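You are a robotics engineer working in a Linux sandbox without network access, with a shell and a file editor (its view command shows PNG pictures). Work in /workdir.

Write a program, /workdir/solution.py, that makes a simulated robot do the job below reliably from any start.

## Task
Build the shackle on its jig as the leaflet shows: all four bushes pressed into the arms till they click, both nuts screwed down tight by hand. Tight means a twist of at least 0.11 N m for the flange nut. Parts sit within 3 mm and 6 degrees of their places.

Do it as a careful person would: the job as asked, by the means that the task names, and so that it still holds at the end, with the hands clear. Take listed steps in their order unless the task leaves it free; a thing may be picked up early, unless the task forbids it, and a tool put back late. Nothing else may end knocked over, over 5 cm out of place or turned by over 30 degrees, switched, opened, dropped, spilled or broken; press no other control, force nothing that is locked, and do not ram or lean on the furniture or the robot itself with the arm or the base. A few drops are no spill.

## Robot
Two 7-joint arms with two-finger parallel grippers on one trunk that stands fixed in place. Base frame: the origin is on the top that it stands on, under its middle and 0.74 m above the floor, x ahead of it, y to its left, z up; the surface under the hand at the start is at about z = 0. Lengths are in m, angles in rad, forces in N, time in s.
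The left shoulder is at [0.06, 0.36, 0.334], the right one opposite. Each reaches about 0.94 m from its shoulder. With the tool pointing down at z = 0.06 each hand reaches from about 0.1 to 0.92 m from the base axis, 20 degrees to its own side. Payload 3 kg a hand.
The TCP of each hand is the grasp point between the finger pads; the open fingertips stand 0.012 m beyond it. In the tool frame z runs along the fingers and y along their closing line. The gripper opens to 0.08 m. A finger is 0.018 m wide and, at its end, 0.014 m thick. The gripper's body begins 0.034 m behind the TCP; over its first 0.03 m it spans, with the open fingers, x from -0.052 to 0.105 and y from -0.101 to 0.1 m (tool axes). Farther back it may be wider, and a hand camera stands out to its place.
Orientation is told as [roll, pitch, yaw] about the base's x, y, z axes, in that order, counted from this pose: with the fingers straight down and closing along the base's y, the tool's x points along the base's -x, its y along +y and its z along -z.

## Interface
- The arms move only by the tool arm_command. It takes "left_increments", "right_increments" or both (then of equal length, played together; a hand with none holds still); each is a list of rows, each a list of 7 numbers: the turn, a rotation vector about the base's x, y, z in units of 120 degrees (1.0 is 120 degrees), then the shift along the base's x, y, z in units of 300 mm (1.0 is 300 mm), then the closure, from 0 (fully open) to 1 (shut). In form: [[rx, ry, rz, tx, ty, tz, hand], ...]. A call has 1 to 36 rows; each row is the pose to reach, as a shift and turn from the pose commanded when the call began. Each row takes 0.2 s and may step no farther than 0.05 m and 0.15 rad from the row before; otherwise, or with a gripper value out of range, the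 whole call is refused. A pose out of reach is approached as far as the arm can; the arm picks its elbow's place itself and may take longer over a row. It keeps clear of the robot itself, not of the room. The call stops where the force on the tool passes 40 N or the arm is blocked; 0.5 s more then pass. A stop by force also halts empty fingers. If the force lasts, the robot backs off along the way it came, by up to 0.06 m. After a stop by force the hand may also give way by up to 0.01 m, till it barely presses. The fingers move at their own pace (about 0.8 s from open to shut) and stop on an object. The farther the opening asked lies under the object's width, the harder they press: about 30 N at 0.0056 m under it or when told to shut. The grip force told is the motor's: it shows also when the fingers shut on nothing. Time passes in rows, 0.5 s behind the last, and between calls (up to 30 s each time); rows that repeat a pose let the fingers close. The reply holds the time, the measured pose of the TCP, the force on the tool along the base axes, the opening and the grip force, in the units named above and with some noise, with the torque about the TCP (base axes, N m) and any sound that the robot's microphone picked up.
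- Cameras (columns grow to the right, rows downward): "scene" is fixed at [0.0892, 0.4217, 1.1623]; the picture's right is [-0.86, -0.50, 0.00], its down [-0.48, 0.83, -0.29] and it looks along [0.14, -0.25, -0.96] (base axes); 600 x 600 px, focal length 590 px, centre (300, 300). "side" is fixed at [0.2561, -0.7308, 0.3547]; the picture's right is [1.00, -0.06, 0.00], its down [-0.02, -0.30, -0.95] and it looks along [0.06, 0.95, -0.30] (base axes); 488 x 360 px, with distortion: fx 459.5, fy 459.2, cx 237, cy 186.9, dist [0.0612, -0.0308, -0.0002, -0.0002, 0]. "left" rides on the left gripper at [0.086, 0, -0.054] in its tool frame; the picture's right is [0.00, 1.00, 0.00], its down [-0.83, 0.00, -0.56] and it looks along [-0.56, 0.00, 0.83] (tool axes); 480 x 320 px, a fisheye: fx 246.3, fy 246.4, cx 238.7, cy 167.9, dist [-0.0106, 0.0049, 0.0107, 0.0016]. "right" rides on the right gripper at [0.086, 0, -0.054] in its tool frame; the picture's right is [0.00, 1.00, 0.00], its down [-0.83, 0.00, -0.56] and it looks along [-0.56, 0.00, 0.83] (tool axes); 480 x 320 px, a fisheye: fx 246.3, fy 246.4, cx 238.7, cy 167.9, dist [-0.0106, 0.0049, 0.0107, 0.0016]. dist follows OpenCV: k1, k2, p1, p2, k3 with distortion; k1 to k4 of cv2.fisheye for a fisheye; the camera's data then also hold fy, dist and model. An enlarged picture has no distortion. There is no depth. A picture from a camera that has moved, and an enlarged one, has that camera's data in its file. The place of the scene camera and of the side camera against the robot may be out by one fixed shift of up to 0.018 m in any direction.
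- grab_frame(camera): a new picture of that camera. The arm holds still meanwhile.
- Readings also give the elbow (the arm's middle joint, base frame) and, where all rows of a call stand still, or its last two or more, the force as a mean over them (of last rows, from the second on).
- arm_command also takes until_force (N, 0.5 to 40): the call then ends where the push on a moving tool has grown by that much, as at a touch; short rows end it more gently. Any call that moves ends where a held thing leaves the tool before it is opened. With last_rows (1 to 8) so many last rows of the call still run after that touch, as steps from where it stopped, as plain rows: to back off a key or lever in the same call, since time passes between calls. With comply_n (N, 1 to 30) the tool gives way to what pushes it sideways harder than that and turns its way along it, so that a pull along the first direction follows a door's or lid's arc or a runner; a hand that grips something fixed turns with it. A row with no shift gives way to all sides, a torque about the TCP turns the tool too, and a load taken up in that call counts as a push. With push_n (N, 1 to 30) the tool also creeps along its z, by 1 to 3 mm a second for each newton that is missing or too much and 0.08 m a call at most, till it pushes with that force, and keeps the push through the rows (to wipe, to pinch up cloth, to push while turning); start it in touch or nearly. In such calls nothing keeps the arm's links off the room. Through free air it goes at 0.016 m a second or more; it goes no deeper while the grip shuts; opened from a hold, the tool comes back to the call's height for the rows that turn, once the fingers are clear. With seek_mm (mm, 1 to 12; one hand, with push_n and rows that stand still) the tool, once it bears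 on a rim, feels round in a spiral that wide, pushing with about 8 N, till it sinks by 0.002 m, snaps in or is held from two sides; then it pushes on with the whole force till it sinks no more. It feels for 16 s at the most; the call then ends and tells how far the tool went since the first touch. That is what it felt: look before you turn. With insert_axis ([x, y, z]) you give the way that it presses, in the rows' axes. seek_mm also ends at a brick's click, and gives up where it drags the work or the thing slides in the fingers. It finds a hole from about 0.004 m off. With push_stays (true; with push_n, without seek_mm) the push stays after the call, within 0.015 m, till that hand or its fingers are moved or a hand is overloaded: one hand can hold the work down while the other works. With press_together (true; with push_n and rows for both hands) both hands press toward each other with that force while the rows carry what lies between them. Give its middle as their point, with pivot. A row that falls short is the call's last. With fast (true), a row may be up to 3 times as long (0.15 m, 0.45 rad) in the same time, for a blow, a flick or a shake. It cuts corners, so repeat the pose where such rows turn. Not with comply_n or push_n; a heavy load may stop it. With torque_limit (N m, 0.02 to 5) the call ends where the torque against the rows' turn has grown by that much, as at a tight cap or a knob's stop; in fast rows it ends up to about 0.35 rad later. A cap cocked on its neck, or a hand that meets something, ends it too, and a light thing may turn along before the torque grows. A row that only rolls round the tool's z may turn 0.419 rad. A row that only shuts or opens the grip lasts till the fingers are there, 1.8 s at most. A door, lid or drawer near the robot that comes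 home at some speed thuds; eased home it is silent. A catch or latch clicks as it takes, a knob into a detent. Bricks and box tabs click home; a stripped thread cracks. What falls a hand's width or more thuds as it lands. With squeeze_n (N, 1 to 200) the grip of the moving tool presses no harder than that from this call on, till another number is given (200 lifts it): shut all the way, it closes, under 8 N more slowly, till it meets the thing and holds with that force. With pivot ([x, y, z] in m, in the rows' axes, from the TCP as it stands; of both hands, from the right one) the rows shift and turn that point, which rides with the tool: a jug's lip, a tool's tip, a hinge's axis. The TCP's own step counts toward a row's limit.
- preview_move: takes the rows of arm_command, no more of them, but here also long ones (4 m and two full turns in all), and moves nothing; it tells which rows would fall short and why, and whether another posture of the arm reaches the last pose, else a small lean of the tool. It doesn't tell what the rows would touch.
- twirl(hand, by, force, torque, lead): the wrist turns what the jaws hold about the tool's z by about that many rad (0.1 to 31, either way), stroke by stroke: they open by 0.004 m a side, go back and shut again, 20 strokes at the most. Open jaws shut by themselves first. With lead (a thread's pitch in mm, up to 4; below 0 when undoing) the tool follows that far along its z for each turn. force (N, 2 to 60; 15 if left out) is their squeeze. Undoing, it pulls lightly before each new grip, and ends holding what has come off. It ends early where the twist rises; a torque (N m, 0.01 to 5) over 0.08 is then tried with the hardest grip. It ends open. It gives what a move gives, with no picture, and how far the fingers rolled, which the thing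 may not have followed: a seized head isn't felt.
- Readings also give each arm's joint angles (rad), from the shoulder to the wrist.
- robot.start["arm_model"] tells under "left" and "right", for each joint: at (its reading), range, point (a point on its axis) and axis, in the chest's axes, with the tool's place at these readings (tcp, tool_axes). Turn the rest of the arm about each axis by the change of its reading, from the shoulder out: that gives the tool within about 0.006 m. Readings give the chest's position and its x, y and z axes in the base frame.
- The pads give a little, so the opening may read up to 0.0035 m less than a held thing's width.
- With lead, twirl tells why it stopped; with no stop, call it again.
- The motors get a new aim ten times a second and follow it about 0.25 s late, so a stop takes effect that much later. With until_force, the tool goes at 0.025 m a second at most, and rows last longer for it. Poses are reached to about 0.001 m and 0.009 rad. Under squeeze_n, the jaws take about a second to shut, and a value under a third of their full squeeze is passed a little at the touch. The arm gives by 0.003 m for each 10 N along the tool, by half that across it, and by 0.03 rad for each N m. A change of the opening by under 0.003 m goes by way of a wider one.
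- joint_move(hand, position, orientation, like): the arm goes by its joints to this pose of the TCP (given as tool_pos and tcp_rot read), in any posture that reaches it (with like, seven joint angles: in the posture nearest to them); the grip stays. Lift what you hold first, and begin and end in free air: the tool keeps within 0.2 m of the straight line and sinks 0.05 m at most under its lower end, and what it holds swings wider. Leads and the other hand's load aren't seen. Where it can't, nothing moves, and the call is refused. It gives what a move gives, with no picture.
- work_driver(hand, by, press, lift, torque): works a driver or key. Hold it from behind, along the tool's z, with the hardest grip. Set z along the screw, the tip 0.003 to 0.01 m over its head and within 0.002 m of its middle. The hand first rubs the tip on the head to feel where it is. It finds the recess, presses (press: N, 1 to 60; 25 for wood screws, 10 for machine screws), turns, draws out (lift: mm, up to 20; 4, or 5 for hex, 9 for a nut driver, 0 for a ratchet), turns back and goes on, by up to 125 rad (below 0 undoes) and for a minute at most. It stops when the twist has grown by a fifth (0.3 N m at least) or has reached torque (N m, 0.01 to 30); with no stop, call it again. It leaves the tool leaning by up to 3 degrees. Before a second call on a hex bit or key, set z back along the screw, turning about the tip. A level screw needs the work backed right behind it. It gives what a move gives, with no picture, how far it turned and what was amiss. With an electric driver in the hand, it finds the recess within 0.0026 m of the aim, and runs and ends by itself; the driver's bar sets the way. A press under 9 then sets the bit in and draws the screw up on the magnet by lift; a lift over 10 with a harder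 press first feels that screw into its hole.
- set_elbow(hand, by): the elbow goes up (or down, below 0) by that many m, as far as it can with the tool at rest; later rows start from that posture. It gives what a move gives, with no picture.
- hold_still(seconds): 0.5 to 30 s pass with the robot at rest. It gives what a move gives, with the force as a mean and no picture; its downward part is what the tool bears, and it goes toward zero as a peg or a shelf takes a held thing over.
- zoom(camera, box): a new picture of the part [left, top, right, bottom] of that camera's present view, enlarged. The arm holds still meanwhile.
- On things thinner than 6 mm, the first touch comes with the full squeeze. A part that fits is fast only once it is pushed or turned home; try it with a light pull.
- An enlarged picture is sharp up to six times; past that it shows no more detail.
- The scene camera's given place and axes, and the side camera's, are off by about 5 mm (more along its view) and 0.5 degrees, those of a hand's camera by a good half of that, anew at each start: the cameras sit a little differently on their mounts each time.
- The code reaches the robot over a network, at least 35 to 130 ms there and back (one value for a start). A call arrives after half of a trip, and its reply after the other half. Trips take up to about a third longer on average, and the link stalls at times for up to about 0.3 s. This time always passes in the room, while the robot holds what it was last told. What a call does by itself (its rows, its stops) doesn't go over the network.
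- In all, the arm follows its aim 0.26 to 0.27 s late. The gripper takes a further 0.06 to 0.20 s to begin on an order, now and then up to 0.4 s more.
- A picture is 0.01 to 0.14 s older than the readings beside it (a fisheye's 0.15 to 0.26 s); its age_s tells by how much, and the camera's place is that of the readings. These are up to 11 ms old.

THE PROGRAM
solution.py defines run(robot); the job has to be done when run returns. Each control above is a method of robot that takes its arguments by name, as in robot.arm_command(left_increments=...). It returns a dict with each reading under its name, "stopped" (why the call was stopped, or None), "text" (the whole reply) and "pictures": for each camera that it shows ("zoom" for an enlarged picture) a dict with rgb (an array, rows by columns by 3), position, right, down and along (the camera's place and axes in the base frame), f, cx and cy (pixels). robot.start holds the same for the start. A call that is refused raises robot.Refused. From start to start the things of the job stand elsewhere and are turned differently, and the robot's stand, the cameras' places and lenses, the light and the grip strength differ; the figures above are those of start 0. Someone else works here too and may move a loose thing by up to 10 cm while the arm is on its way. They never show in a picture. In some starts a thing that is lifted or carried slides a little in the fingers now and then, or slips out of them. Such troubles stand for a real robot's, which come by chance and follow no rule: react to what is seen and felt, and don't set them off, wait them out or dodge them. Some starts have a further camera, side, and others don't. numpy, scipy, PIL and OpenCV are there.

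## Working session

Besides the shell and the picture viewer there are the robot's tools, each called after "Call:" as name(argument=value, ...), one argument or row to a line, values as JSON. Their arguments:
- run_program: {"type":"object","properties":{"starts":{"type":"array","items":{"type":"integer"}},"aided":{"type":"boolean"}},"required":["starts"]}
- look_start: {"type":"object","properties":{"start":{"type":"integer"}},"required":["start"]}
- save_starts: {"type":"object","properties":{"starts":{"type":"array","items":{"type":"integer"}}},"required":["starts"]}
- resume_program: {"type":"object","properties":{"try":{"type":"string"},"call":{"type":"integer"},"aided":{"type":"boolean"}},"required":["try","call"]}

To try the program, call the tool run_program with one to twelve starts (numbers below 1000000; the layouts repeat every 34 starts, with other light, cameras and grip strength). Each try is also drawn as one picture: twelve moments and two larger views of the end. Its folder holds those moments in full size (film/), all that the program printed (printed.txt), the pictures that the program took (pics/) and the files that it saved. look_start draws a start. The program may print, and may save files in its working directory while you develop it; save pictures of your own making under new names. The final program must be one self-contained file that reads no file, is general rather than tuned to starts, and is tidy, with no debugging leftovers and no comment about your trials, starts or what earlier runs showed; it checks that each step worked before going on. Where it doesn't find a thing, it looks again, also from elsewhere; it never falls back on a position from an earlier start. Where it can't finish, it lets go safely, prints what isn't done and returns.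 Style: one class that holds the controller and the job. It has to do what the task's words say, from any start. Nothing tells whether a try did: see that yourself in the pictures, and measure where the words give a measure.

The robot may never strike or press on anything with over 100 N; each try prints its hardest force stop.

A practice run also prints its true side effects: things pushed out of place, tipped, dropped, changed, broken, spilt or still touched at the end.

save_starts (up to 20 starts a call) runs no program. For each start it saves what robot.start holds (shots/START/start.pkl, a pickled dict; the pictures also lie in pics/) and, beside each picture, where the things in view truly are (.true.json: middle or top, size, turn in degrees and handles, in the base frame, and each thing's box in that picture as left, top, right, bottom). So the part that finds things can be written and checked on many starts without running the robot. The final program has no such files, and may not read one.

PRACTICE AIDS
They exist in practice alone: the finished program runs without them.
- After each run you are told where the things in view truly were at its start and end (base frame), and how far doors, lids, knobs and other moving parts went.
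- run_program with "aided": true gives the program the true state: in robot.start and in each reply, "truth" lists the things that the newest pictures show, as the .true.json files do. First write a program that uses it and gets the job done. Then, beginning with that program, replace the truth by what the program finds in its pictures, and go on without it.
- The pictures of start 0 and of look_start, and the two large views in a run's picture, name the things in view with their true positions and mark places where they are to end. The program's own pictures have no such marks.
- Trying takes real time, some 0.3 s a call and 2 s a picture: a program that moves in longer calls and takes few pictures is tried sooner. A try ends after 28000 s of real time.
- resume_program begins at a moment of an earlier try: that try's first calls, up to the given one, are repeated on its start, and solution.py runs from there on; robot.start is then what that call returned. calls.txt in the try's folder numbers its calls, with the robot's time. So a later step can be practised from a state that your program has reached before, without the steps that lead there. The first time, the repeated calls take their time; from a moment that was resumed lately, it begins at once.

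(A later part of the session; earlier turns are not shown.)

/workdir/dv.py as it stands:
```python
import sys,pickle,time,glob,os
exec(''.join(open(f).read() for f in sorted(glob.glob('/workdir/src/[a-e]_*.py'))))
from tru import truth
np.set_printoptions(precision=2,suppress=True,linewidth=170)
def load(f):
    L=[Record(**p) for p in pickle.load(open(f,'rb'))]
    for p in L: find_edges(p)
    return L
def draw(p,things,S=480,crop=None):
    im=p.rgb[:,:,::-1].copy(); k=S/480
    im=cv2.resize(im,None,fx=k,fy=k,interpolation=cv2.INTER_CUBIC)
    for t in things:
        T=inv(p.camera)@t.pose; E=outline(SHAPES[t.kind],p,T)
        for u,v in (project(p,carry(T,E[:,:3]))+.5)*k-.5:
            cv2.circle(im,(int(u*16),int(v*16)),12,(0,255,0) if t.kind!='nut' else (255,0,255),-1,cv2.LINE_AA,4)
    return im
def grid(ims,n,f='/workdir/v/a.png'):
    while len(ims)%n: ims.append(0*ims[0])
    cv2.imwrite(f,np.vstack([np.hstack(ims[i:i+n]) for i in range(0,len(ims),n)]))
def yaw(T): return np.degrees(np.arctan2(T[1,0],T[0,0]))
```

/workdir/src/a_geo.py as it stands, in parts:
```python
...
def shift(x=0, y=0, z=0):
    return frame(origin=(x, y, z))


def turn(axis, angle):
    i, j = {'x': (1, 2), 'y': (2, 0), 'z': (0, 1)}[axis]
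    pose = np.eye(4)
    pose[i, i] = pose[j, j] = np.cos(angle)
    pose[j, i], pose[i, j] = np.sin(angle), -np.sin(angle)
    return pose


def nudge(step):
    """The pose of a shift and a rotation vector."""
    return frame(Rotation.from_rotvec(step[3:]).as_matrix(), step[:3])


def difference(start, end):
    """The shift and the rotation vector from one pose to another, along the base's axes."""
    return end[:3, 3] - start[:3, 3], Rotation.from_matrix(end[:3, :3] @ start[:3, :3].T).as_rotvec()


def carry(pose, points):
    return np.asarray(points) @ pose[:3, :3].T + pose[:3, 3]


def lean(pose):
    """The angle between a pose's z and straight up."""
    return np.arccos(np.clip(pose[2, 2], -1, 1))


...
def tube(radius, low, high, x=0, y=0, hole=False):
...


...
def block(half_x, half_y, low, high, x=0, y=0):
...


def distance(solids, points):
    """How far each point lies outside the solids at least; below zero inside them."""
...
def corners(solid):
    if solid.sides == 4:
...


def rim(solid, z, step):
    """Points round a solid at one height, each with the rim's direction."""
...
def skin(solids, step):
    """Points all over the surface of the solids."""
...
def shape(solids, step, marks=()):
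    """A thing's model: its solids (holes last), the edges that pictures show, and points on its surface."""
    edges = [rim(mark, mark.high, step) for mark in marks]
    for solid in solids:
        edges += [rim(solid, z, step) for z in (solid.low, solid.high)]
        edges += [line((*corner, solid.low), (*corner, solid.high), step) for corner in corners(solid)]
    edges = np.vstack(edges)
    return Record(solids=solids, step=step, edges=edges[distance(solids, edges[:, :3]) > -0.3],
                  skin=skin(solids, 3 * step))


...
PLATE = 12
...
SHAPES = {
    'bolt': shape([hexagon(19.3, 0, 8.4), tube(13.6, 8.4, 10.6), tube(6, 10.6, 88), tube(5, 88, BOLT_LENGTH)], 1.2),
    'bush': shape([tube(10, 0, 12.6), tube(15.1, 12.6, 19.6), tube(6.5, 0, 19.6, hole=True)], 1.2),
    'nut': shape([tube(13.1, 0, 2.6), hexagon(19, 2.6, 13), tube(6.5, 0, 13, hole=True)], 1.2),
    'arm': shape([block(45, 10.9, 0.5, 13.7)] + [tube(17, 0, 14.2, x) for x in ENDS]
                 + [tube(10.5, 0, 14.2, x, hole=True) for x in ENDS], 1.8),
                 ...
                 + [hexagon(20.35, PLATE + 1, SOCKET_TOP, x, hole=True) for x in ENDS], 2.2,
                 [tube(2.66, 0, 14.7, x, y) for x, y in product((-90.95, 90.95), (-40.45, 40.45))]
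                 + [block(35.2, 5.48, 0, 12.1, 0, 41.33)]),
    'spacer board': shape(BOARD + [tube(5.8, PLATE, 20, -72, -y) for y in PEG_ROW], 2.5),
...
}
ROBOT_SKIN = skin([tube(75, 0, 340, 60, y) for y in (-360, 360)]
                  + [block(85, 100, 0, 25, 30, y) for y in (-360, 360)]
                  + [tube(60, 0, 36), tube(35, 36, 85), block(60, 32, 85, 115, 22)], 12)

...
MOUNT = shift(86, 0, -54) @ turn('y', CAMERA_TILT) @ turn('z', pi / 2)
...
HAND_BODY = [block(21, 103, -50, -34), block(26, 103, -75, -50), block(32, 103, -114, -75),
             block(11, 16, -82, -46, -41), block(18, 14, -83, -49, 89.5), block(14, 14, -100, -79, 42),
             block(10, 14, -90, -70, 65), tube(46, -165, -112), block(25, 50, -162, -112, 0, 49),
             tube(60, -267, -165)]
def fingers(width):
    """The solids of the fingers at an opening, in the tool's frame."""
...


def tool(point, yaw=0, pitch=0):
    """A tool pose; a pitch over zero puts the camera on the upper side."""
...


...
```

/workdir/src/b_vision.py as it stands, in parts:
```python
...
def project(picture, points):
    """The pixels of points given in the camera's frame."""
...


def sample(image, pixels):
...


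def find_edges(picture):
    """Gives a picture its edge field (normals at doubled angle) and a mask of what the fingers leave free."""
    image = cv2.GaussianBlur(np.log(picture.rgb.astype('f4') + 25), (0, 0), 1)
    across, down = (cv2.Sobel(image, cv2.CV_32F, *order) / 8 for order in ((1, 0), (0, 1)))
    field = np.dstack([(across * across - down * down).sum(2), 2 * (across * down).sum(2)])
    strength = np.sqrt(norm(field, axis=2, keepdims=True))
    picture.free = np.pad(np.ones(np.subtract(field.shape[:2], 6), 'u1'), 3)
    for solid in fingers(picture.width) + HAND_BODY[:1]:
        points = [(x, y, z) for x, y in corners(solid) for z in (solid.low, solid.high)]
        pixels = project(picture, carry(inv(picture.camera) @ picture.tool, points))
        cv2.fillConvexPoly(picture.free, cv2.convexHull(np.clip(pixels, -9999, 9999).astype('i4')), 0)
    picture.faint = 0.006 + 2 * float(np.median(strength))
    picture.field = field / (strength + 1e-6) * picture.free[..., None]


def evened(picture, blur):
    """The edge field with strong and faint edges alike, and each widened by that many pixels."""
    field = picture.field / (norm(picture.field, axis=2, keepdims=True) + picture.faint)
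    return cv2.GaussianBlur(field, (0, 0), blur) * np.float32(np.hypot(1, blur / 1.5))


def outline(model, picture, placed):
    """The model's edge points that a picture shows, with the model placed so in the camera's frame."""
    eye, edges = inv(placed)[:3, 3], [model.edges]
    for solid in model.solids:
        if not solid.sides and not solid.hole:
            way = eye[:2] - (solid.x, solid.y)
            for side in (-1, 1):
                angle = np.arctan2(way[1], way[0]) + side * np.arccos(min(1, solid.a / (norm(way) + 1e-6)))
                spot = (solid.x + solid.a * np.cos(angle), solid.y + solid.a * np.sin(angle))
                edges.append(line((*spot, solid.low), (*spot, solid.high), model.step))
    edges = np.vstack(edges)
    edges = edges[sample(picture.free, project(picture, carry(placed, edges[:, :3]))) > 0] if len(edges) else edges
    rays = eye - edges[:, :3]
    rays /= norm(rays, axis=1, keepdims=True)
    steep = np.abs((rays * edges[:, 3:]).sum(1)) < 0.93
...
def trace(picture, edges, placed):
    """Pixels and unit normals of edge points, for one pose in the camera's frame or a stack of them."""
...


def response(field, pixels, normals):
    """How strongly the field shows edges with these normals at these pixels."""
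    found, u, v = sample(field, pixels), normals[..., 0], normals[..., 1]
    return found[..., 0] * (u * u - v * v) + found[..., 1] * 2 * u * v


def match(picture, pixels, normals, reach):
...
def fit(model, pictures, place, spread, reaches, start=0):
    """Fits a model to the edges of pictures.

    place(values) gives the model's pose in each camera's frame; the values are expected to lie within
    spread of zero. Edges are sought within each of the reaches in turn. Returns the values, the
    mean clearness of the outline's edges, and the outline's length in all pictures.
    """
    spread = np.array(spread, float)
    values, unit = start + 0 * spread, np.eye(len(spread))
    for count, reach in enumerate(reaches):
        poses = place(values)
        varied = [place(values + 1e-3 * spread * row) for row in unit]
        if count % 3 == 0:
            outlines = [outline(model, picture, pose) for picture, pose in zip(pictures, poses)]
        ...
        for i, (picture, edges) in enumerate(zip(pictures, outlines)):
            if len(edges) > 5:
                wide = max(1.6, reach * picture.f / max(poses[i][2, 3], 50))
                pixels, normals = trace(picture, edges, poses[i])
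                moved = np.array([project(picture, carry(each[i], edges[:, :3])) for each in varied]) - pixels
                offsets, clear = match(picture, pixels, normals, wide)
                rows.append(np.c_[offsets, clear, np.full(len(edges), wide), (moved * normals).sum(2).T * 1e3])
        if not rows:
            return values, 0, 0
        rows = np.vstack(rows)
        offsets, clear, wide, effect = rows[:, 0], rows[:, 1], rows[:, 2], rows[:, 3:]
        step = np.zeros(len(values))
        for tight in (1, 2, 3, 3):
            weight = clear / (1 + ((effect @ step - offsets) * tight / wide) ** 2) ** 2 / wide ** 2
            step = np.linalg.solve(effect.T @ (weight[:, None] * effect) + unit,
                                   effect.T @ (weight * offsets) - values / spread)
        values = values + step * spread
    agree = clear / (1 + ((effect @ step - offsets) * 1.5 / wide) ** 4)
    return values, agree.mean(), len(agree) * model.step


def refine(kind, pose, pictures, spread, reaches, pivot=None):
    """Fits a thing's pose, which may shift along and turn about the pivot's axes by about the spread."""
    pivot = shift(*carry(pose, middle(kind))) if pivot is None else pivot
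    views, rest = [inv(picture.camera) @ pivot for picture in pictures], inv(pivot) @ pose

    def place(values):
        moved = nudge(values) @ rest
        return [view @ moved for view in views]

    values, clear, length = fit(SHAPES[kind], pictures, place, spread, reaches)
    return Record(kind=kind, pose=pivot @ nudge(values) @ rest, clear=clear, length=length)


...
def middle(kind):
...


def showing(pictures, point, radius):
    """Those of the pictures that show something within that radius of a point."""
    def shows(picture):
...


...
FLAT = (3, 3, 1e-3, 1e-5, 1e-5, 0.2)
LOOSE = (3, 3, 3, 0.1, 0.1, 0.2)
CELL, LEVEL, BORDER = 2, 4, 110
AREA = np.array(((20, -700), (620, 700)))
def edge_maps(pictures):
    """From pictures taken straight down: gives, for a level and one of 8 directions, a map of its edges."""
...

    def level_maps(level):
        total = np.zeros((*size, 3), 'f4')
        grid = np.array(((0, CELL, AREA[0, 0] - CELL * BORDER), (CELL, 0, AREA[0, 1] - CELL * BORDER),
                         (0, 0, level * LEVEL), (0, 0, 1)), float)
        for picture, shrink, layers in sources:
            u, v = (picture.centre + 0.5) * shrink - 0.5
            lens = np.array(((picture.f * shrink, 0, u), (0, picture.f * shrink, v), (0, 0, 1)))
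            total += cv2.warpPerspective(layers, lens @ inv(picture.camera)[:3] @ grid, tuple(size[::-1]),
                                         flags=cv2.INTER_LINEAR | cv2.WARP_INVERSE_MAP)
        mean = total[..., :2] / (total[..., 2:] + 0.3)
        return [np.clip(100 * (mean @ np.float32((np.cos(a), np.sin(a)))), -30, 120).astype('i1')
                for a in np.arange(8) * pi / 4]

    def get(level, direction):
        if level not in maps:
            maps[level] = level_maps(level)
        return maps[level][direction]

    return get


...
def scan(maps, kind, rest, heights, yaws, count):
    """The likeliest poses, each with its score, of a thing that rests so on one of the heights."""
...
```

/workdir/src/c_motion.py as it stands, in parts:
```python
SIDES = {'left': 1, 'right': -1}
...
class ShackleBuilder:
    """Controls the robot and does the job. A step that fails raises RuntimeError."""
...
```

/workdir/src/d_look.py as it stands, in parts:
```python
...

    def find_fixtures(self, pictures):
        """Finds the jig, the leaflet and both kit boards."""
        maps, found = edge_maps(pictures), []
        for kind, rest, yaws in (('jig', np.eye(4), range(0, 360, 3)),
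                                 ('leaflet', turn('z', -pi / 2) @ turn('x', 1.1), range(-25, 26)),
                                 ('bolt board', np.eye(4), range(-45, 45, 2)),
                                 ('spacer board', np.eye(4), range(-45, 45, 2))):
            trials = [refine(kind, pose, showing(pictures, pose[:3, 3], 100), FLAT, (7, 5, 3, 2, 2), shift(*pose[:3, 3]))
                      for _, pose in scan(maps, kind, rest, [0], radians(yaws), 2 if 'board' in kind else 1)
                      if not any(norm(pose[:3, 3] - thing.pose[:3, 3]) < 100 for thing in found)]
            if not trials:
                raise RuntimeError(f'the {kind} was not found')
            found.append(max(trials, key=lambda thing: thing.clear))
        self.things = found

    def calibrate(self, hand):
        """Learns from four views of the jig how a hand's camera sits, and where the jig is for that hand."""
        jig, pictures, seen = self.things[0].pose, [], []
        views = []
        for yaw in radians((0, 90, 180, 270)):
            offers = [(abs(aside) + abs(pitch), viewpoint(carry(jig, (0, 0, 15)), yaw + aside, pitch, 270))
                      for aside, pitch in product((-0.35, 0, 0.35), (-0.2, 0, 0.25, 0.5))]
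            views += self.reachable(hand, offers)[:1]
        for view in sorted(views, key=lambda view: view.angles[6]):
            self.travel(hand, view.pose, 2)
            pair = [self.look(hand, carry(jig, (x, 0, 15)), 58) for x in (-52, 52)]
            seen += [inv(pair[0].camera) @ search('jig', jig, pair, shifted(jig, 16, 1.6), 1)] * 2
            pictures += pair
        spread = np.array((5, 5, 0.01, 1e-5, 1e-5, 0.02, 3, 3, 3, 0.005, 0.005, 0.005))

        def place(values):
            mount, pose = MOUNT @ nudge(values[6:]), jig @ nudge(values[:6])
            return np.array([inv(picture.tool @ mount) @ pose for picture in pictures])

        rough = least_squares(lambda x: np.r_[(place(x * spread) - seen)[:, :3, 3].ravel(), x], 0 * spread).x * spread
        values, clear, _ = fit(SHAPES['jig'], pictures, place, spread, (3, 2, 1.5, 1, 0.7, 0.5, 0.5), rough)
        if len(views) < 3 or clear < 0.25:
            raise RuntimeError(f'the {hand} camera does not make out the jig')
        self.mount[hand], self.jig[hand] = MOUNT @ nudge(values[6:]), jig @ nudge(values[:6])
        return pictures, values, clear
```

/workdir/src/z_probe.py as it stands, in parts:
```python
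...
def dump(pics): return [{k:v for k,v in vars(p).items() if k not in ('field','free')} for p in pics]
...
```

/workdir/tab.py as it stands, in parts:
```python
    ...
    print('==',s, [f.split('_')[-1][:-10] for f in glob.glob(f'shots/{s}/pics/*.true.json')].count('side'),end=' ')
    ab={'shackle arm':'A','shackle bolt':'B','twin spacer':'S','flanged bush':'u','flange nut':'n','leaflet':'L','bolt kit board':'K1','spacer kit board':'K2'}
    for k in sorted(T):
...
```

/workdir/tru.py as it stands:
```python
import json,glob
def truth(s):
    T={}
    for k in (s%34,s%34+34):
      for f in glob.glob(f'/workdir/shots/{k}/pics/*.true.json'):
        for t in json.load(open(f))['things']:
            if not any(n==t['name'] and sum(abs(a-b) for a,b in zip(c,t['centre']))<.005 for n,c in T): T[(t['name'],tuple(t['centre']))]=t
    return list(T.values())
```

```bash
cd /workdir && cat > t4.py <<'EOF'
from dv import *
for s in (34,35,3,6,7,11,16,19,23,25,27,29):
    M,J,T,cal=pickle.load(open(f'runs/011_start{s}/cal2.pkl','rb'))
    P=[Record(**p) for h in SIDES for p in cal[h]]
    for p in P: find_edges(p)
    jig=J['left']
    P+=showing(load(f'runs/011_start{s}/log.pkl'),jig[:3,3],0)
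    st=np.concatenate([np.zeros(6)]+[np.r_[difference(np.eye(4),inv(MOUNT)@M[h])] for h in SIDES]+[[0,0]])
    out=[]
    for fs in (1e-6,.02):
        spread=np.r_[5,5,0.01,1e-5,1e-5,0.02,[3,3,6,0.005,0.005,0.005]*2,fs,fs]
        def place(v):
            m={h:np.diag([1+v[18+k],1+v[18+k],1,1])@inv(MOUNT@nudge(v[6+6*k:12+6*k])) for k,h in enumerate(SIDES)}; pose=jig@nudge(v[:6])
            return [m[p.hand]@inv(p.tool)@pose for p in P]
        v,c,_=fit(SHAPES['jig'],P,place,spread,(2,1.5,1,1,.7,.5,.5),st)
        j=jig@nudge(v[:6]); out.append(f'{j[:2,3]} {yaw(j):.2f} z{v[8]:.1f} {v[14]:.1f} f{100*v[18:]} {c:.3f}')
        if fs<1e-3: pickle.dump(({h:MOUNT@nudge(v[6+6*k:12+6*k]) for k,h in enumerate(SIDES)},j),open(f'runs/011_start{s}/cal3.pkl','wb'))
    print(s,len(P),' | '.join(out))
EOF
python3 t4.py
```

```text
34 24 [300.   199.76] 90.17 z-2.8 -3.8 f[-0. -0.] 0.511 | [300.01 199.8 ] 90.17 z0.4 -1.2 f[-1.33 -0.95] 0.524
35 20 [249.74  49.96] 90.10 z-2.9 -1.2 f[ 0. -0.] 0.487 | [249.74  49.96] 90.08 z-3.1 -0.7 f[ 0.06 -0.18] 0.488
3 28 [300.01 -99.98] 89.90 z-1.4 -1.1 f[-0.  0.] 0.496 | [300.03 -99.98] 89.87 z-0.6 -2.1 f[-0.27  0.43] 0.492
6 28 [ 300.   -100.04] 90.03 z-5.1 -2.0 f[ 0. -0.] 0.492 | [ 299.99 -100.06] 90.01 z-9.4 -2.1 f[1.51 0.  ] 0.498
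7 28 [300.    99.76] 90.01 z-7.3 -4.8 f[-0. -0.] 0.535 | [300.    99.78] 90.03 z-5.7 -4.9 f[-0.61  0.02] 0.535
11 28 [299.95  99.7 ] 90.07 z0.2 7.6 f[0. 0.] 0.492 | [299.93  99.75] 89.98 z3.8 7.2 f[-1.53  0.12] 0.477
16 24 [ 299.8  -200.01] 90.03 z-0.2 -4.8 f[0. 0.] 0.496 | [ 299.8  -200.03] 90.03 z-2.7 -3.7 f[ 0.93 -0.4 ] 0.505
19 28 [299.93  99.97] 89.95 z-0.9 -5.5 f[ 0. -0.] 0.509 | [299.93  99.98] 89.94 z-2.2 -4.1 f[ 0.45 -0.51] 0.509
23 28 [ 300.05 -100.09] 90.04 z0.1 -5.4 f[-0. -0.] 0.498 | [ 300.08 -100.1 ] 90.03 z-1.3 -5.1 f[ 0.67 -0.11] 0.495
25 28 [ 299.96 -100.14] 90.38 z-6.0 -2.0 f[-0. -0.] 0.457 | [ 299.96 -100.15] 90.41 z-4.0 -1.7 f[-0.77 -0.09] 0.458
27 28 [ 300.12 -100.03] 90.01 z-2.5 4.1 f[0. 0.] 0.516 | [ 300.14 -100.02] 90.05 z-2.6 0.7 f[0.04 1.2 ] 0.524
29 28 [299.89  99.85] 90.05 z-10.6 -5.4 f[ 0. -0.] 0.559 | [299.89  99.83] 90.03 z-9.8 -5.4 f[-0.27 -0.  ] 0.559
```

```bash
cd /workdir/src && python3 - <<'EOF'
s=open('b_vision.py').read()
s+='''def resting(kind, axis='y', degrees=0):
    """The pose of a part that is tipped so far and lies on a level top, with its middle over the origin."""
    pose = turn(axis, radians(degrees)) @ shift(*-middle(kind))
    return shift(z=-carry(pose, SHAPES[kind].skin)[:, 2].min()) @ pose


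def rest(kind, axis, degrees, heights, span, step, spread=FLAT):
    return Record(pose=resting(kind, axis, degrees), heights=heights, spread=spread,
                  yaws=radians(np.arange(0, span, step)))


TOPS = (0, PLATE)
RESTS = {
    'arm': [rest('arm', 'y', 0, (0, PLATE, 20), 180, 3), rest('arm', 'y', 7, TOPS, 360, 3, LOOSE),
            rest('arm', 'x', 90, TOPS, 180, 3, LOOSE)],
    'spacer': [rest('spacer', 'y', 0, TOPS, 180, 3, LOOSE), rest('spacer', 'y', 7, (0,), 360, 3, LOOSE),
               rest('spacer', 'x', 90, TOPS, 180, 3, LOOSE)],
    'bolt': [rest('bolt', 'y', 0, TOPS, 60, 15), rest('bolt', 'y', 95, TOPS, 360, 4, LOOSE)],
    'bush': [rest('bush', 'y', 0, TOPS, 1, 1), rest('bush', 'y', 180, TOPS, 1, 1),
             rest('bush', 'y', 66, TOPS, 360, 15, LOOSE), rest('bush', 'y', 90, TOPS, 360, 15, LOOSE)],
    'nut': [rest('nut', 'y', 0, TOPS, 60, 10), rest('nut', 'y', 180, TOPS, 60, 15),
            rest('nut', 'y', 45, (0,), 360, 15, LOOSE), rest('nut', 'y', 105, TOPS, 360, 15, LOOSE)],
}
KIT = {'bolt': 2, 'arm': 2, 'bush': 4, 'spacer': 1, 'nut': 2}


'''
open('b_vision.py','w').write(s)
EOF
cd .. && cat > t5.py <<'EOF'
from dv import *
NAME={'shackle arm':'arm','shackle bolt':'bolt','twin spacer':'spacer','flanged bush':'bush','flange nut':'nut'}
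def setup(s):
    M,J=pickle.load(open(f'runs/011_start{s}/cal3.pkl','rb')); L=load(f'runs/011_start{s}/log.pkl')
    for p in L: p.camera=p.tool@M[p.hand]
    return L,J
if __name__=='__main__':
  for s in map(int,sys.argv[1:]):
    L,J=setup(s); t0=time.time(); maps=edge_maps(L); C={}
    for k in RESTS: C[k]=[(i,)+c for i,r in enumerate(RESTS[k]) for c in scan(maps,k,r.pose,r.heights,r.yaws,40)]
    out=[]
    for t in truth(s):
        k=NAME.get(t['name'])
        if not k: continue
        c=np.array(t['centre'])*1000
        h=[(j%40,i,sc) for j,(i,sc,T) in enumerate(C[k]) if norm(carry(T,middle(k))[:2]-c[:2])<6 and abs(np.degrees(lean(T))-t['tilt'])<20]
        out.append(f"{k[:2]}{t['tilt'] or ''}:"+('#%d/%.2f'%(min(h)[0],min(h)[2]) if h else 'MISS'))
    print(s,*sorted(out),'%.1f'%(time.time()-t0))
EOF
python3 t5.py 34 35 3 6 7 11 16 19 23 25 27 29
```

```text
34 ar:#0/0.83 ar:#0/0.86 bo:#12/0.44 bo:#2/0.53 bu:#1/0.79 bu:#3/0.75 bu:#4/0.75 bu:#9/0.67 nu51:#16/0.37 nu:#1/0.68 sp:#0/0.69 18.9
35 ar:#0/0.92 ar:#1/0.87 bo:#13/0.38 bo:#9/0.43 bu:#0/0.77 bu:#4/0.76 bu:#6/0.72 bu:#8/0.72 nu180:#0/0.78 nu:#0/0.81 sp2:#0/0.74 13.0
3 ar:#0/0.79 ar:#0/0.89 bo:#14/0.35 bo:#3/0.49 bu66:#17/0.43 bu:#0/0.79 bu:#1/0.79 bu:#2/0.74 nu:#0/0.78 nu:#1/0.75 sp:#0/0.66 16.9
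6 ar:#0/0.91 ar:#1/0.85 bo95:MISS bo:#14/0.36 bu180:#1/0.71 bu180:#2/0.71 bu:#0/0.79 bu:#5/0.73 nu:#0/0.72 nu:#2/0.69 sp8:#0/0.62 14.3
7 ar:#0/0.84 ar:#0/0.87 bo95:#4/0.46 bo:#8/0.44 bu:#0/0.77 bu:#1/0.76 bu:#2/0.75 bu:#7/0.70 nu42:#10/0.48 nu:#4/0.64 sp:#0/0.68 12.3
11 ar:#0/0.83 ar:#0/0.91 bo:#13/0.38 bo:#2/0.50 bu90:#17/0.44 bu:#1/0.81 bu:#3/0.75 bu:#4/0.75 nu:#0/0.79 nu:#1/0.73 sp6:#0/0.65 11.1
16 ar:#0/0.86 ar:#1/0.86 bo:#1/0.59 bo:#16/0.41 bu:#0/0.88 bu:#1/0.82 bu:#2/0.81 bu:#3/0.80 nu43:#12/0.48 nu:#0/0.73 sp:#0/0.71 11.7
19 ar:#0/0.79 ar:#0/0.84 bo:#0/0.64 bo:#2/0.58 bu180:#1/0.69 bu90:#32/0.39 bu:#0/0.75 bu:#3/0.72 nu:#0/0.76 nu:#1/0.73 sp:#0/0.63 11.3
23 ar:#0/0.91 ar:#1/0.85 bo95:#5/0.46 bo:#2/0.48 bu:#0/0.76 bu:#2/0.75 bu:#5/0.74 bu:#7/0.73 nu:#0/0.70 nu:#3/0.62 sp7:#0/0.65 11.5
25 ar:#0/0.90 ar:#1/0.86 bo:#16/0.30 bo:#17/0.29 bu:#1/0.78 bu:#5/0.72 bu:#6/0.72 bu:#7/0.70 nu180:#0/0.86 nu:#1/0.66 sp2:#0/0.65 10.0
27 ar:#0/0.81 ar:#0/0.87 bo:#11/0.44 bo:#4/0.48 bu:#0/0.83 bu:#1/0.81 bu:#2/0.80 bu:#3/0.78 nu:#0/0.74 nu:#1/0.72 sp90:MISS 11.5
29 ar:#0/0.88 ar:#1/0.88 bo:#10/0.42 bo:#14/0.36 bu:#0/0.80 bu:#1/0.76 bu:#4/0.73 bu:#8/0.68 nu46:#8/0.48 nu:#0/0.69 sp:#0/0.68 10.5
```

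```bash
cd /workdir/src && python3 - <<'EOF'
s=open('a_geo.py').read()
s=s.replace("return Record(solids=solids, step=step, edges=","return Record(solids=solids, marks=marks, step=step, edges=")
s=s.replace("""[tube(2.66, 0, 14.7, x, y) for x, y in""","""[tube(2.66, PLATE, 14.7, x, y) for x, y in""").replace("[block(35.2, 5.48, 0, 12.1, 0, 41.33)]","[block(35.2, 5.48, PLATE, 12.1, 0, 41.33)]")
s=s.replace("""ROBOT_SKIN = skin([tube(75, 0, 340, 60, y) for y in (-360, 360)]
                  + [block(85, 100, 0, 25, 30, y) for y in (-360, 360)]
                  + [tube(60, 0, 36), tube(35, 36, 85), block(60, 32, 85, 115, 22)], 12)""",
"""ROBOT = ([tube(73, 0, 340, 60, y) for y in (-360, 360)] + [block(75, 100, 0, 25, 0, y) for y in (-360, 360)]
         + [tube(60, 0, 36), tube(35, 36, 85), block(60, 32, 85, 115, 22)])
ROBOT_SKIN = skin(ROBOT, 12)""")
open('a_geo.py','w').write(s)
s=open('b_vision.py').read()
a=s.index("def find_edges"); b=s.index("def evened")
s=s[:a]+'''def find_edges(picture):
    """Gives a picture its edge field (normals at doubled angle) and a mask of what is still to be explained."""
    image = cv2.GaussianBlur(np.log(picture.rgb.astype('f4') + 25), (0, 0), 1)
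    across, down = (cv2.Sobel(image, cv2.CV_32F, *order) / 8 for order in ((1, 0), (0, 1)))
    field = np.dstack([(across * across - down * down).sum(2), 2 * (across * down).sum(2)])
    strength = np.sqrt(norm(field, axis=2, keepdims=True))
    picture.faint = 0.006 + 2 * float(np.median(strength))
    picture.field = field / (strength + 1e-6)
    picture.free = np.pad(np.ones(np.subtract(field.shape[:2], 6), 'u1'), 3)
    blank(picture, fingers(picture.width) + HAND_BODY[:1], picture.tool)


def blank(picture, solids, pose, filled=True):
    """Takes solids, or only their rims, out of what a picture is searched for."""
    placed = inv(picture.camera) @ pose
    for solid in solids:
        rims = [np.c_[corners(solid), [z] * solid.sides] if solid.sides else rim(solid, z, solid.a / 3)[:, :3]
                for z in (solid.low, solid.high)]
        rims = np.clip(project(picture, carry(placed, rims)), -9999, 9999).round().astype('i4')
        if filled:
            rims = [cv2.convexHull(np.vstack(rims))]
            cv2.fillConvexPoly(picture.free, rims[0], 0)
        cv2.polylines(picture.free, list(rims), True, 0, 4)
    picture.field *= picture.free[..., None]


def explain(pictures, thing):
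    """Takes a known thing out of the pictures; of a plate only the rim, as parts may lie on it."""
    model, plates = SHAPES[thing.kind], int(thing.kind in PLATES)
    for picture in pictures:
        blank(picture, model.solids[:plates], thing.pose, False)
        blank(picture, [*model.solids[plates:], *model.marks], thing.pose)


'''+s[b:]
a=s.index("    def level_maps"); b=s.index("    def get(level")
s=s[:a]+'''    def level_maps(level):
        total = np.zeros((*size, 3), 'f4')
        grid = np.array(((0, CELL, AREA[0, 0] - CELL * BORDER), (CELL, 0, AREA[0, 1] - CELL * BORDER),
                         (0, 0, level * LEVEL), (0, 0, 1)), float)
        for picture, shrink, layers in sources:
            u, v = (picture.centre + 0.5) * shrink - 0.5
            warp = np.array(((picture.f * shrink, 0, u), (0, picture.f * shrink, v), (0, 0, 1)))
            warp = warp @ inv(picture.camera)[:3] @ grid
            ends = np.array(list(product((0, len(layers)), (0, len(layers)), (1,)))) @ inv(warp).T
            ends = np.clip(ends[:, :2] / ends[:, 2:], 0, size[::-1]).astype(int)
            (left, top), (right, bottom) = ends.min(0), ends.max(0)
            if left < right and top < bottom:
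                total[top:bottom, left:right] += cv2.warpPerspective(
                    layers, warp @ ((1, 0, left), (0, 1, top), (0, 0, 1)), (right - left, bottom - top),
                    flags=cv2.INTER_LINEAR | cv2.WARP_INVERSE_MAP)
        u, v = (100 * total[..., i] / (total[..., 2] + 0.3) for i in (0, 1))
        return [np.clip(cv2.addWeighted(u, np.cos(a), v, np.sin(a), 0), -30, 120).astype('i1')
                for a in np.arange(8) * pi / 4]

'''+s[b:]
a=s.index("def rest(kind")
s=s[:a]+'''def rest(kind, axis, degrees, heights, span, step, spread=FLAT):
    return Record(kind=kind, pose=resting(kind, axis, degrees), heights=heights, spread=spread,
                  yaws=radians(np.arange(0, span, step)))


KIT = {'bolt': 2, 'arm': 2, 'bush': 4, 'spacer': 1, 'nut': 2}
PLATES = ('jig', 'bolt board', 'spacer board')
TOPS = (0, PLATE)
RESTS = (
    [rest('arm', 'y', 0, (0, PLATE, 20), 180, 3), rest('spacer', 'y', 0, TOPS, 180, 3, LOOSE),
     rest('spacer', 'y', 7, (0,), 360, 3, LOOSE)],
    [rest('bolt', 'y', 0, TOPS, 60, 15), rest('bush', 'y', 0, TOPS, 1, 1), rest('bush', 'y', 180, TOPS, 1, 1),
     rest('nut', 'y', 0, TOPS, 60, 10), rest('nut', 'y', 180, TOPS, 60, 15)],
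    [rest('bolt', 'y', 0, TOPS, 60, 15), rest('bolt', 'y', 95, TOPS, 360, 4, LOOSE),
     rest('arm', 'y', 7, TOPS, 360, 3, LOOSE), rest('arm', 'x', 90, TOPS, 180, 3, LOOSE),
     rest('spacer', 'x', 90, TOPS, 180, 3, LOOSE)]
    + [rest('bush', 'y', degrees, TOPS, 360, 15, LOOSE) for degrees in (35, 66, 90, 145)]
    + [rest('nut', 'y', degrees, TOPS, 360, 15, LOOSE) for degrees in (45, 105, 140)],
)


def lies_at_rest(part, things):
    """Whether a part touches the table or one of the things without reaching into any."""
    points = carry(part.pose, SHAPES[part.kind].skin)
    gap = min(points[:, 2].min(), distance(ROBOT, points).min() + 12,
              *(distance(SHAPES[thing.kind].solids, carry(inv(thing.pose), points)).min() for thing in things))
    return -3.5 < gap < 3.5


def find_parts(pictures, known, wanted, log=None):
    """Finds up to so many parts of each kind among the known things, the clearest first."""
    found, wanted = [], dict(wanted)
    for picture in pictures:
        blank(picture, ROBOT, np.eye(4))
    for thing in known:
        explain(pictures, thing)
    for rests, least in zip(RESTS, (0.5, 0.5, 0.4)):
        maps, offers = edge_maps(pictures), []
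        for way in (each for each in rests if wanted.get(each.kind)):
            poses = [pose for _, pose in scan(maps, way.kind, way.pose, way.heights, way.yaws, 16)
                     if lies_at_rest(Record(kind=way.kind, pose=pose), known + found)]
            for pose in poses[:wanted[way.kind] + 3]:
                views = showing(pictures, carry(pose, middle(way.kind)), 25)
                offers.append(refine(way.kind, pose, views, way.spread, (3, 2, 1.5, 1, 1)))
        for offer in sorted(offers, key=lambda offer: -offer.clear):
            ok = offer.clear > least and wanted[offer.kind] and lies_at_rest(offer, known + found)
            if log is not None: log.append((offer, ok))
            if ok:
                wanted[offer.kind] -= 1
                found.append(offer)
                explain(pictures, offer)
    return found


'''
open('b_vision.py','w').write(s)
s=open('d_look.py').read()
a=s.index("    def find_fixtures"); b=s.index("    def calibrate")
s=s[:a]+'''    def find_fixtures(self, pictures):
        """Finds the jig, the leaflet and both kit boards."""
        maps = edge_maps(pictures)

        def places(kind, lying, degrees, count):
            return [pose for _, pose in scan(maps, kind, lying, [0], radians(degrees), count)]

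        def fitted(kind, pose):
            views = showing(pictures, pose[:3, 3], 100)
            return refine(kind, pose, views, FLAT, (7, 5, 3, 2, 2), shift(*pose[:3, 3]))

        self.things = [fitted('jig', places('jig', np.eye(4), range(0, 360, 3), 1)[0]),
                       fitted('leaflet', places('leaflet', turn('z', -pi / 2) @ turn('x', 1.1), range(-25, 26), 1)[0])]
        first, *others = places('spacer board', np.eye(4), range(-45, 45, 2), 30)
        boards = [first] + [pose for pose in others if norm(pose[:3, 3] - first[:3, 3]) > 220][:1]
        self.things += max(([fitted(kind, pose) for kind, pose in zip(kinds, boards)]
                            for kinds in (PLATES[1:], PLATES[:0:-1])), key=lambda pair: sum(each.clear for each in pair))

'''+s[b:]
open('d_look.py','w').write(s)
EOF
cd .. && cat > t6.py <<'EOF'
from t5 import *
class R: pass
r=R(); r.start=pickle.load(open('shots/8/start.pkl','rb'))
def judge(s,t):
    for u in truth(s):
        c=np.array(u['centre'])*1000; d=norm(carry(t.pose,middle(t.kind))-c)
        if d<14 and u['name'] in NAME:
            dt=abs(np.degrees(lean(t.pose))-u['tilt'])
            return ('T' if NAME[u['name']]==t.kind and d<6 and dt<12 else 'w'),d,dt
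    return 'F',0,0
if __name__=='__main__':
  for s in map(int,sys.argv[1:]):
    L,J=setup(s); b=ShackleBuilder(r); t0=time.time(); b.find_fixtures(L); t1=time.time(); log=[]
    F=find_parts(L,b.things,KIT,log); t2=time.time()
    nm=lambda t:f"{t.kind[:2]}{np.degrees(lean(t.pose)).round() and int(np.degrees(lean(t.pose))) or ''}"
    print(s,len(F),'%.0f+%.0fs'%(t1-t0,t2-t1),*[f"{nm(t)}{judge(s,t)[0]}{t.clear:.2f}".replace('0.','.') for t in F],'| rej',*[f"{nm(t)}{judge(s,t)[0]}{t.clear:.2f}".replace('0.','.') for t,ok in sorted(log,key=lambda e:-e[0].clear) if not ok and (judge(s,t)[0]!='T' or not any(norm(f.pose[:3,3]-t.pose[:3,3])<10 for f in F))][:5], 'err %.1f'%max(judge(s,t)[1] for t in F))
EOF
(python3 t6.py 34 35 3 6 7 11 & python3 t6.py 16 19 23 25 27 29; wait)
```

```text
16 9 2+12s sp1T.53 buT.61 buT.53 boT.51 nuT.51 bu89F.48 ar4T.48 bu89F.47 ar89F.47 | rej arT.49 buT.49 bu32F.45 ar5T.44 bo94F.43 err 2.8
19 11 2+10s sp2T.58 arT.55 boT.67 nuT.58 nuT.56 boT.56 buT.55 bu179T.54 buT.51 ar3T.51 bu150F.43 | rej bu145F.41 buF.38 bu36F.38 bu36F.37 bu147F.37 err 1.9
23 5 2+10s sp7T.61 arT.52 ar3T.49 boT.44 bu32w.41 | rej sp5w.52 buT.48 buT.46 buT.45 buT.45 err 6.9
25 1 2+12s ar3T.51 | rej nu179T.49 buT.47 arT.47 sp2T.45 nuT.44 err 0.7
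27 10 2+12s arT.53 boT.58 buT.56 boT.55 nuT.55 buT.54 buT.52 ar89F.55 bu149F.43 nu96F.40 | rej ar89F.55 nuT.50 arT.50 buT.47 ar4T.43 err 1.6
29 11 2+11s spT.61 arT.57 buT.64 nuT.60 buT.58 buT.55 ar3T.50 nu46T.47 boT.44 bu32w.44 boT.44 | rej buT.48 bu180w.45 bu144F.42 bu32F.42 nu179w.41 err 6.3
34 4 2+14s arT.50 boT.59 boT.49 bu34w.45 | rej buT.49 nuT.48 buT.47 buT.43 arT.41 err 6.3
35 10 2+12s sp2T.56 arT.52 nuT.59 buT.52 buT.52 boT.52 ar6T.47 boT.43 bu34w.41 bu144F.41 | rej buT.47 nu180T.47 buT.41 bu32F.40 nu143w.39 err 7.2
3 5 2+11s boT.57 nuT.56 bu64T.57 ar89F.54 ar4T.46 | rej arT.50 sp1T.48 nuT.48 buT.44 buT.43 err 2.8
6 9 2+11s arT.55 sp7T.54 bu180T.63 nuT.58 buT.51 ar2T.52 boT.50 bu36w.45 bu149F.41 | rej nuT.49 bu179T.48 buT.47 ar87F.47 buw.41 err 5.6
7 9 3+14s arT.53 buT.62 buT.56 boT.49 bo95T.47 ar5T.42 nu101F.41 nu43T.41 bu145F.41 | rej nu180w.49 nuT.44 sp1T.44 nu180w.44 nu179w.41 err 2.5
11 9 2+9s sp6T.55 nuT.51 nuT.51 ar2T.50 bu34w.49 bu90T.47 boT.47 bu148F.43 bu88F.43 | rej arT.49 buT.45 buT.44 buT.43 nu180w.42 err 6.4
```

```bash
cd /workdir/src && python3 - <<'EOF'
s=open('b_vision.py').read()
s=s.replace("""Edges are sought within each of the reaches in turn. Returns the values, the
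    mean clearness of the outline's edges, and the outline's length in all pictures.""","""Edges are sought within each of the reaches in turn. Returns the values, and
    how clearly the pictures show the fitted outline, from 0 to 1.""")
s=s.replace("            return values, 0, 0\n","            return values, 0\n")
s=s.replace("""    agree = clear / (1 + ((effect @ step - offsets) * 1.5 / wide) ** 4)
    return values, agree.mean(), len(agree) * model.step
""","""    borne = [response(picture.field, *trace(picture, edges, pose), picture.faint)
             for picture, edges, pose in zip(pictures, outlines, place(values)) if len(edges) > 5]
    return values, sum(map(np.sum, borne)) / (sum(map(len, borne)) + len(model.edges) / 10)
""")
s=s.replace("""def response(field, pixels, normals):""","def response(field, pixels, normals, faint=None):")
s=s.replace("""    found, u, v = sample(field, pixels), normals[..., 0], normals[..., 1]
""","""    found, u, v = sample(field, pixels), normals[..., 0], normals[..., 1]
    if faint:
        found = found / (norm(found, axis=-1, keepdims=True) + faint)
""")
s=s.replace("""    values, clear, length = fit(SHAPES[kind], pictures, place, spread, reaches)
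    return Record(kind=kind, pose=pivot @ nudge(values) @ rest, clear=clear, length=length)""","""    values, clear = fit(SHAPES[kind], pictures, place, spread, reaches)
    return Record(kind=kind, pose=pivot @ nudge(values) @ rest, clear=clear)""")
s=s.replace("zip(RESTS, (0.5, 0.5, 0.4))","zip(RESTS, (0.4, 0.38, 0.25))")
open('b_vision.py','w').write(s)
EOF
cd ..; (python3 t6.py 34 35 3 6 7 11 & python3 t6.py 16 19 23 25 27 29; wait)
```

```text
34 11 2+6s arT.78 arT.75 sp3T.66 buT.69 buT.69 buT.65 nuT.64 boT.61 boT.57 buT.54 nu180F.53 | rej sp6w.55 bu179F.51 nu180w.50 bu180w.49 buF.49 err 3.8
35 11 2+6s arT.81 arT.78 sp2T.75 nuT.71 buT.69 buT.68 buT.66 bu179F.65 nu180T.64 boT.56 boT.55 | rej buT.63 nu180w.61 bu180w.61 bu179w.55 bu180w.54 err 3.3
3 11 2+6s arT.77 arT.76 sp1T.67 nuT.71 buT.67 nu180w.65 buT.64 boT.63 bu180w.63 buT.63 boF.43 | rej nuT.65 bu180F.61 bu180w.59 bu180w.58 nu179w.55 err 3.6
6 11 2+7s arT.82 arT.76 sp7T.69 bu180F.74 bu180T.68 nuT.66 buT.65 nuT.64 buT.62 boT.58 bo96T.33 | rej bu179T.62 bu180w.62 bu180w.61 buw.59 buw.57 err 3.1
7 11 2+7s arT.79 arT.78 sp1T.69 buT.75 buT.75 nuF.63 nuT.63 buT.62 buT.60 boT.58 bo95T.44 | rej bu180F.59 nu180w.59 nu180w.50 nu180F.50 nu179w.48 err 3.0
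11 11 2+6s arT.79 arT.77 sp6T.70 buT.68 nuT.68 nuT.66 buT.63 buT.63 bu179w.63 boT.60 boT.53 | rej bu179w.59 nu180w.56 nuF.55 bu180w.51 bu180w.51 err 2.9
16 11 2+6s arT.78 arT.77 sp1T.72 buT.75 bu180F.74 buT.69 nuT.68 boT.65 buT.65 boT.62 nu180w.57 | rej buT.65 bu180F.64 buF.61 bu179w.61 bu180w.57 err 2.8
19 11 2+6s arT.78 arT.78 sp2T.72 boT.74 nuT.70 buT.68 bu179T.68 buT.67 nuT.67 boT.62 bu179F.61 | rej bu180w.60 bu179w.59 buF.58 buw.55 nu180w.51 err 1.6
23 11 2+7s arT.79 arT.78 sp7T.75 buT.67 buT.67 bu180w.63 buT.63 boT.62 nuT.61 nu179w.54 bo93T.43 | rej sp5w.69 buT.59 bu180w.57 nu180w.54 nuT.54 err 4.1
25 11 2+7s arT.77 arT.77 sp2T.67 nu179T.68 buT.67 buT.65 bu180w.65 nuT.60 buT.60 boT.45 boT.38 | rej buT.57 bu180w.57 buw.54 nuw.52 sp3w.51 err 3.1
27 11 2+6s arT.79 arT.78 buT.72 nuT.69 buT.68 buT.67 buT.67 boT.66 boT.66 nuT.65 sp89F.36 | rej bu180w.60 nu180w.55 nu180w.54 bu180w.51 bu180w.50 err 1.6
29 11 2+6s arT.81 arT.78 spT.74 buT.79 buT.71 buT.69 buT.69 nuT.66 nu179w.54 boT.51 boT.49 | rej bu180w.63 bu180w.59 bu180F.57 nu180w.49 nu180w.48 err 2.6
```

```bash
cd /workdir && cat > t7.py <<'EOF'
from t6 import *
ims=[]
def crop(L,t,F,S=240,r=45):
    c=carry(t.pose,middle(t.kind)); p=min(showing(L,c,0),key=lambda p:np.abs(project(p,carry(inv(p.camera),c))-240).max())
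    im=draw(p,F,1440); u,v=(project(p,carry(inv(p.camera),c))*3); im=cv2.getRectSubPix(im,(r*7,r*7),(float(u),float(v)))
    return cv2.resize(im,(S,S),interpolation=cv2.INTER_AREA)
for s in map(int,sys.argv[1:]):
    L,J=setup(s); b=ShackleBuilder(r); b.find_fixtures(L)
    F=find_parts(L,b.things,KIT)
    for p in L: find_edges(p)
    for t in F:
        if judge(s,t)[0]!='T':
            im=crop(L,t,b.things+[t]); cv2.putText(im,f'{s} {t.kind} {np.degrees(lean(t.pose)):.0f} {t.pose[:2,3].round()}',(2,12),0,.4,(0,0,255)); ims.append(im)
grid(ims,6)
EOF
python3 t7.py 34 35 3 6 7 16 19 27 29 11
```

```text
(no output)
```

View /workdir/v/a.png

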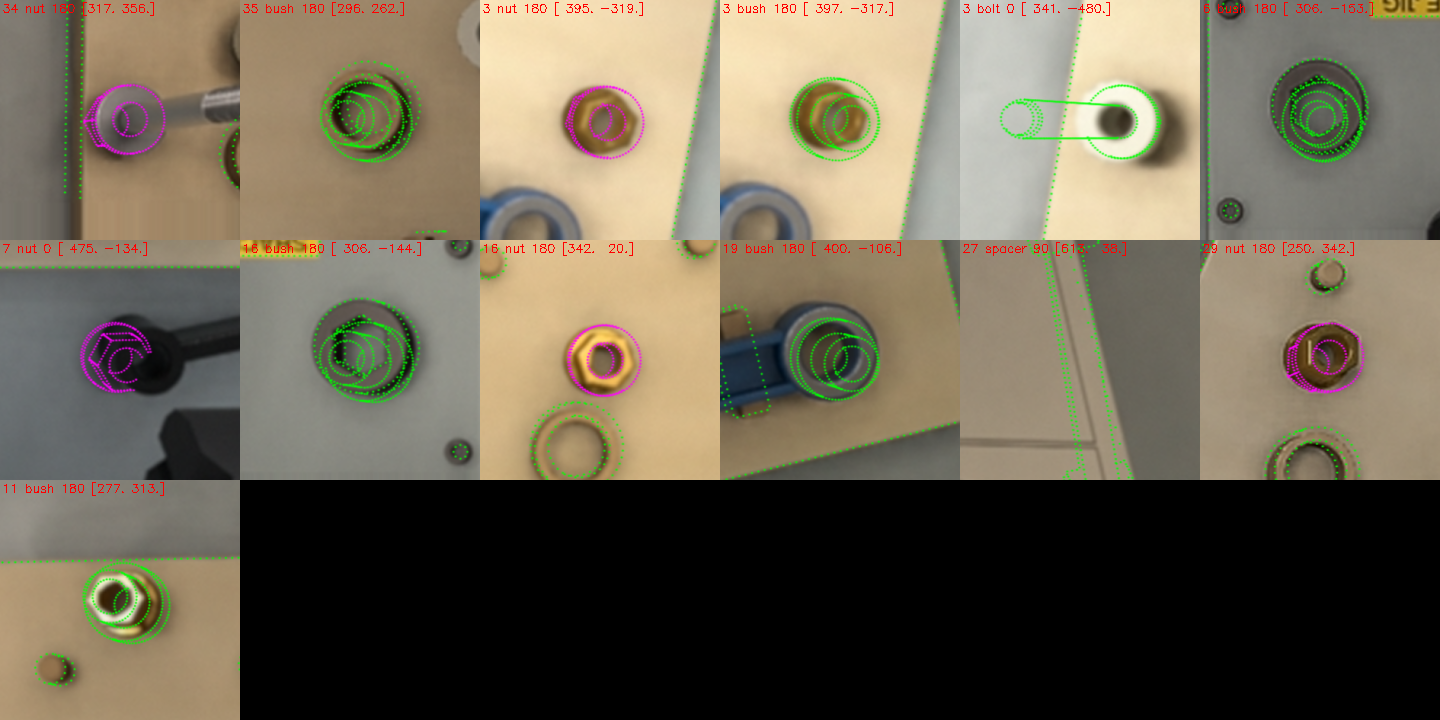

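```bash
cd /workdir && cat > t8.py <<'EOF'
from t6 import *
s=6
L,J=setup(s); b=ShackleBuilder(r); b.find_fixtures(L)
F=find_parts(L,b.things,KIT)
V=showing(L,(306,-153,10),0)
grid([cv2.resize((p.rgb[:,:,::-1]*(0.4+0.6*p.free[...,None])).astype('u1'),(360,360)) for p in V],4)
EOF
python3 t8.py
```

```text
(no output)
```

View /workdir/v/a.png

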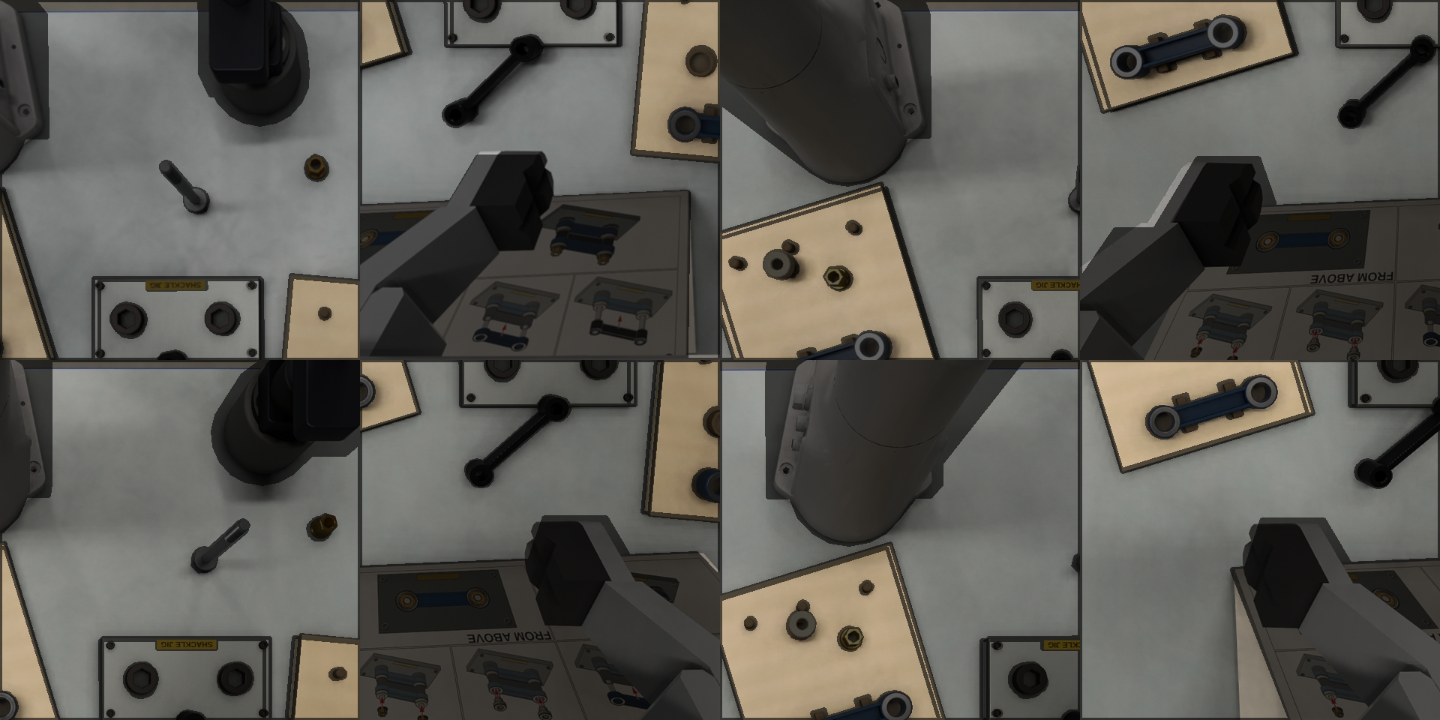

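```bash
cd /workdir && cat > t8.py <<'EOF'
from t6 import *
s=6
L,J=setup(s); b=ShackleBuilder(r); b.find_fixtures(L)
print([(t.kind,t.pose[:3,3].round(1),round(yaw(t.pose),1),round(t.clear,2)) for t in b.things])
for t in b.things: explain(L,t)
T=shift(306,-153,0)@resting('bush','y',180)
for p in showing(L,T[:3,3],25):
    E=outline(SHAPES['bush'],p,inv(p.camera)@T); print(len(E),project(p,carry(inv(p.camera),T[:3,3])).round(),end=';')
print(refine('bush',T,showing(L,T[:3,3],25),FLAT,(3,2,1.5,1,1)).clear)
EOF
python3 t8.py; grep -n "def explain" -A8 src/b_vision.py
```

```text
[('jig', array([300. , -98.1,   0. ]), np.float64(89.9), np.float64(0.69)), ('leaflet', array([ 532.9, -127.8,    0. ]), np.float64(-87.8), np.float64(0.73)), ('spacer board', array([ 280.6, -390.9,    0. ]), np.float64(16.8), np.float64(0.65)), ('bolt board', array([372.7, 142.1,   0. ]), np.float64(-5.4), np.float64(0.63))]
56 [170. 432.];60 [161.  10.];46 [394. 431.];43 [393.  10.];40 [189. 431.];40 [191.   9.];59 [413. 431.];61 [426.  10.];0.6446973283746468
42:def explain(pictures, thing):
43-    """Takes a known thing out of the pictures; of a plate only the rim, as parts may lie on it."""
44-    model, plates = SHAPES[thing.kind], int(thing.kind in PLATES)
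45-    for picture in pictures:
46-        blank(picture, model.solids[:plates], thing.pose, False)
47-        blank(picture, [*model.solids[plates:], *model.marks], thing.pose)
48-
49-
50-def evened(picture, blur):
```

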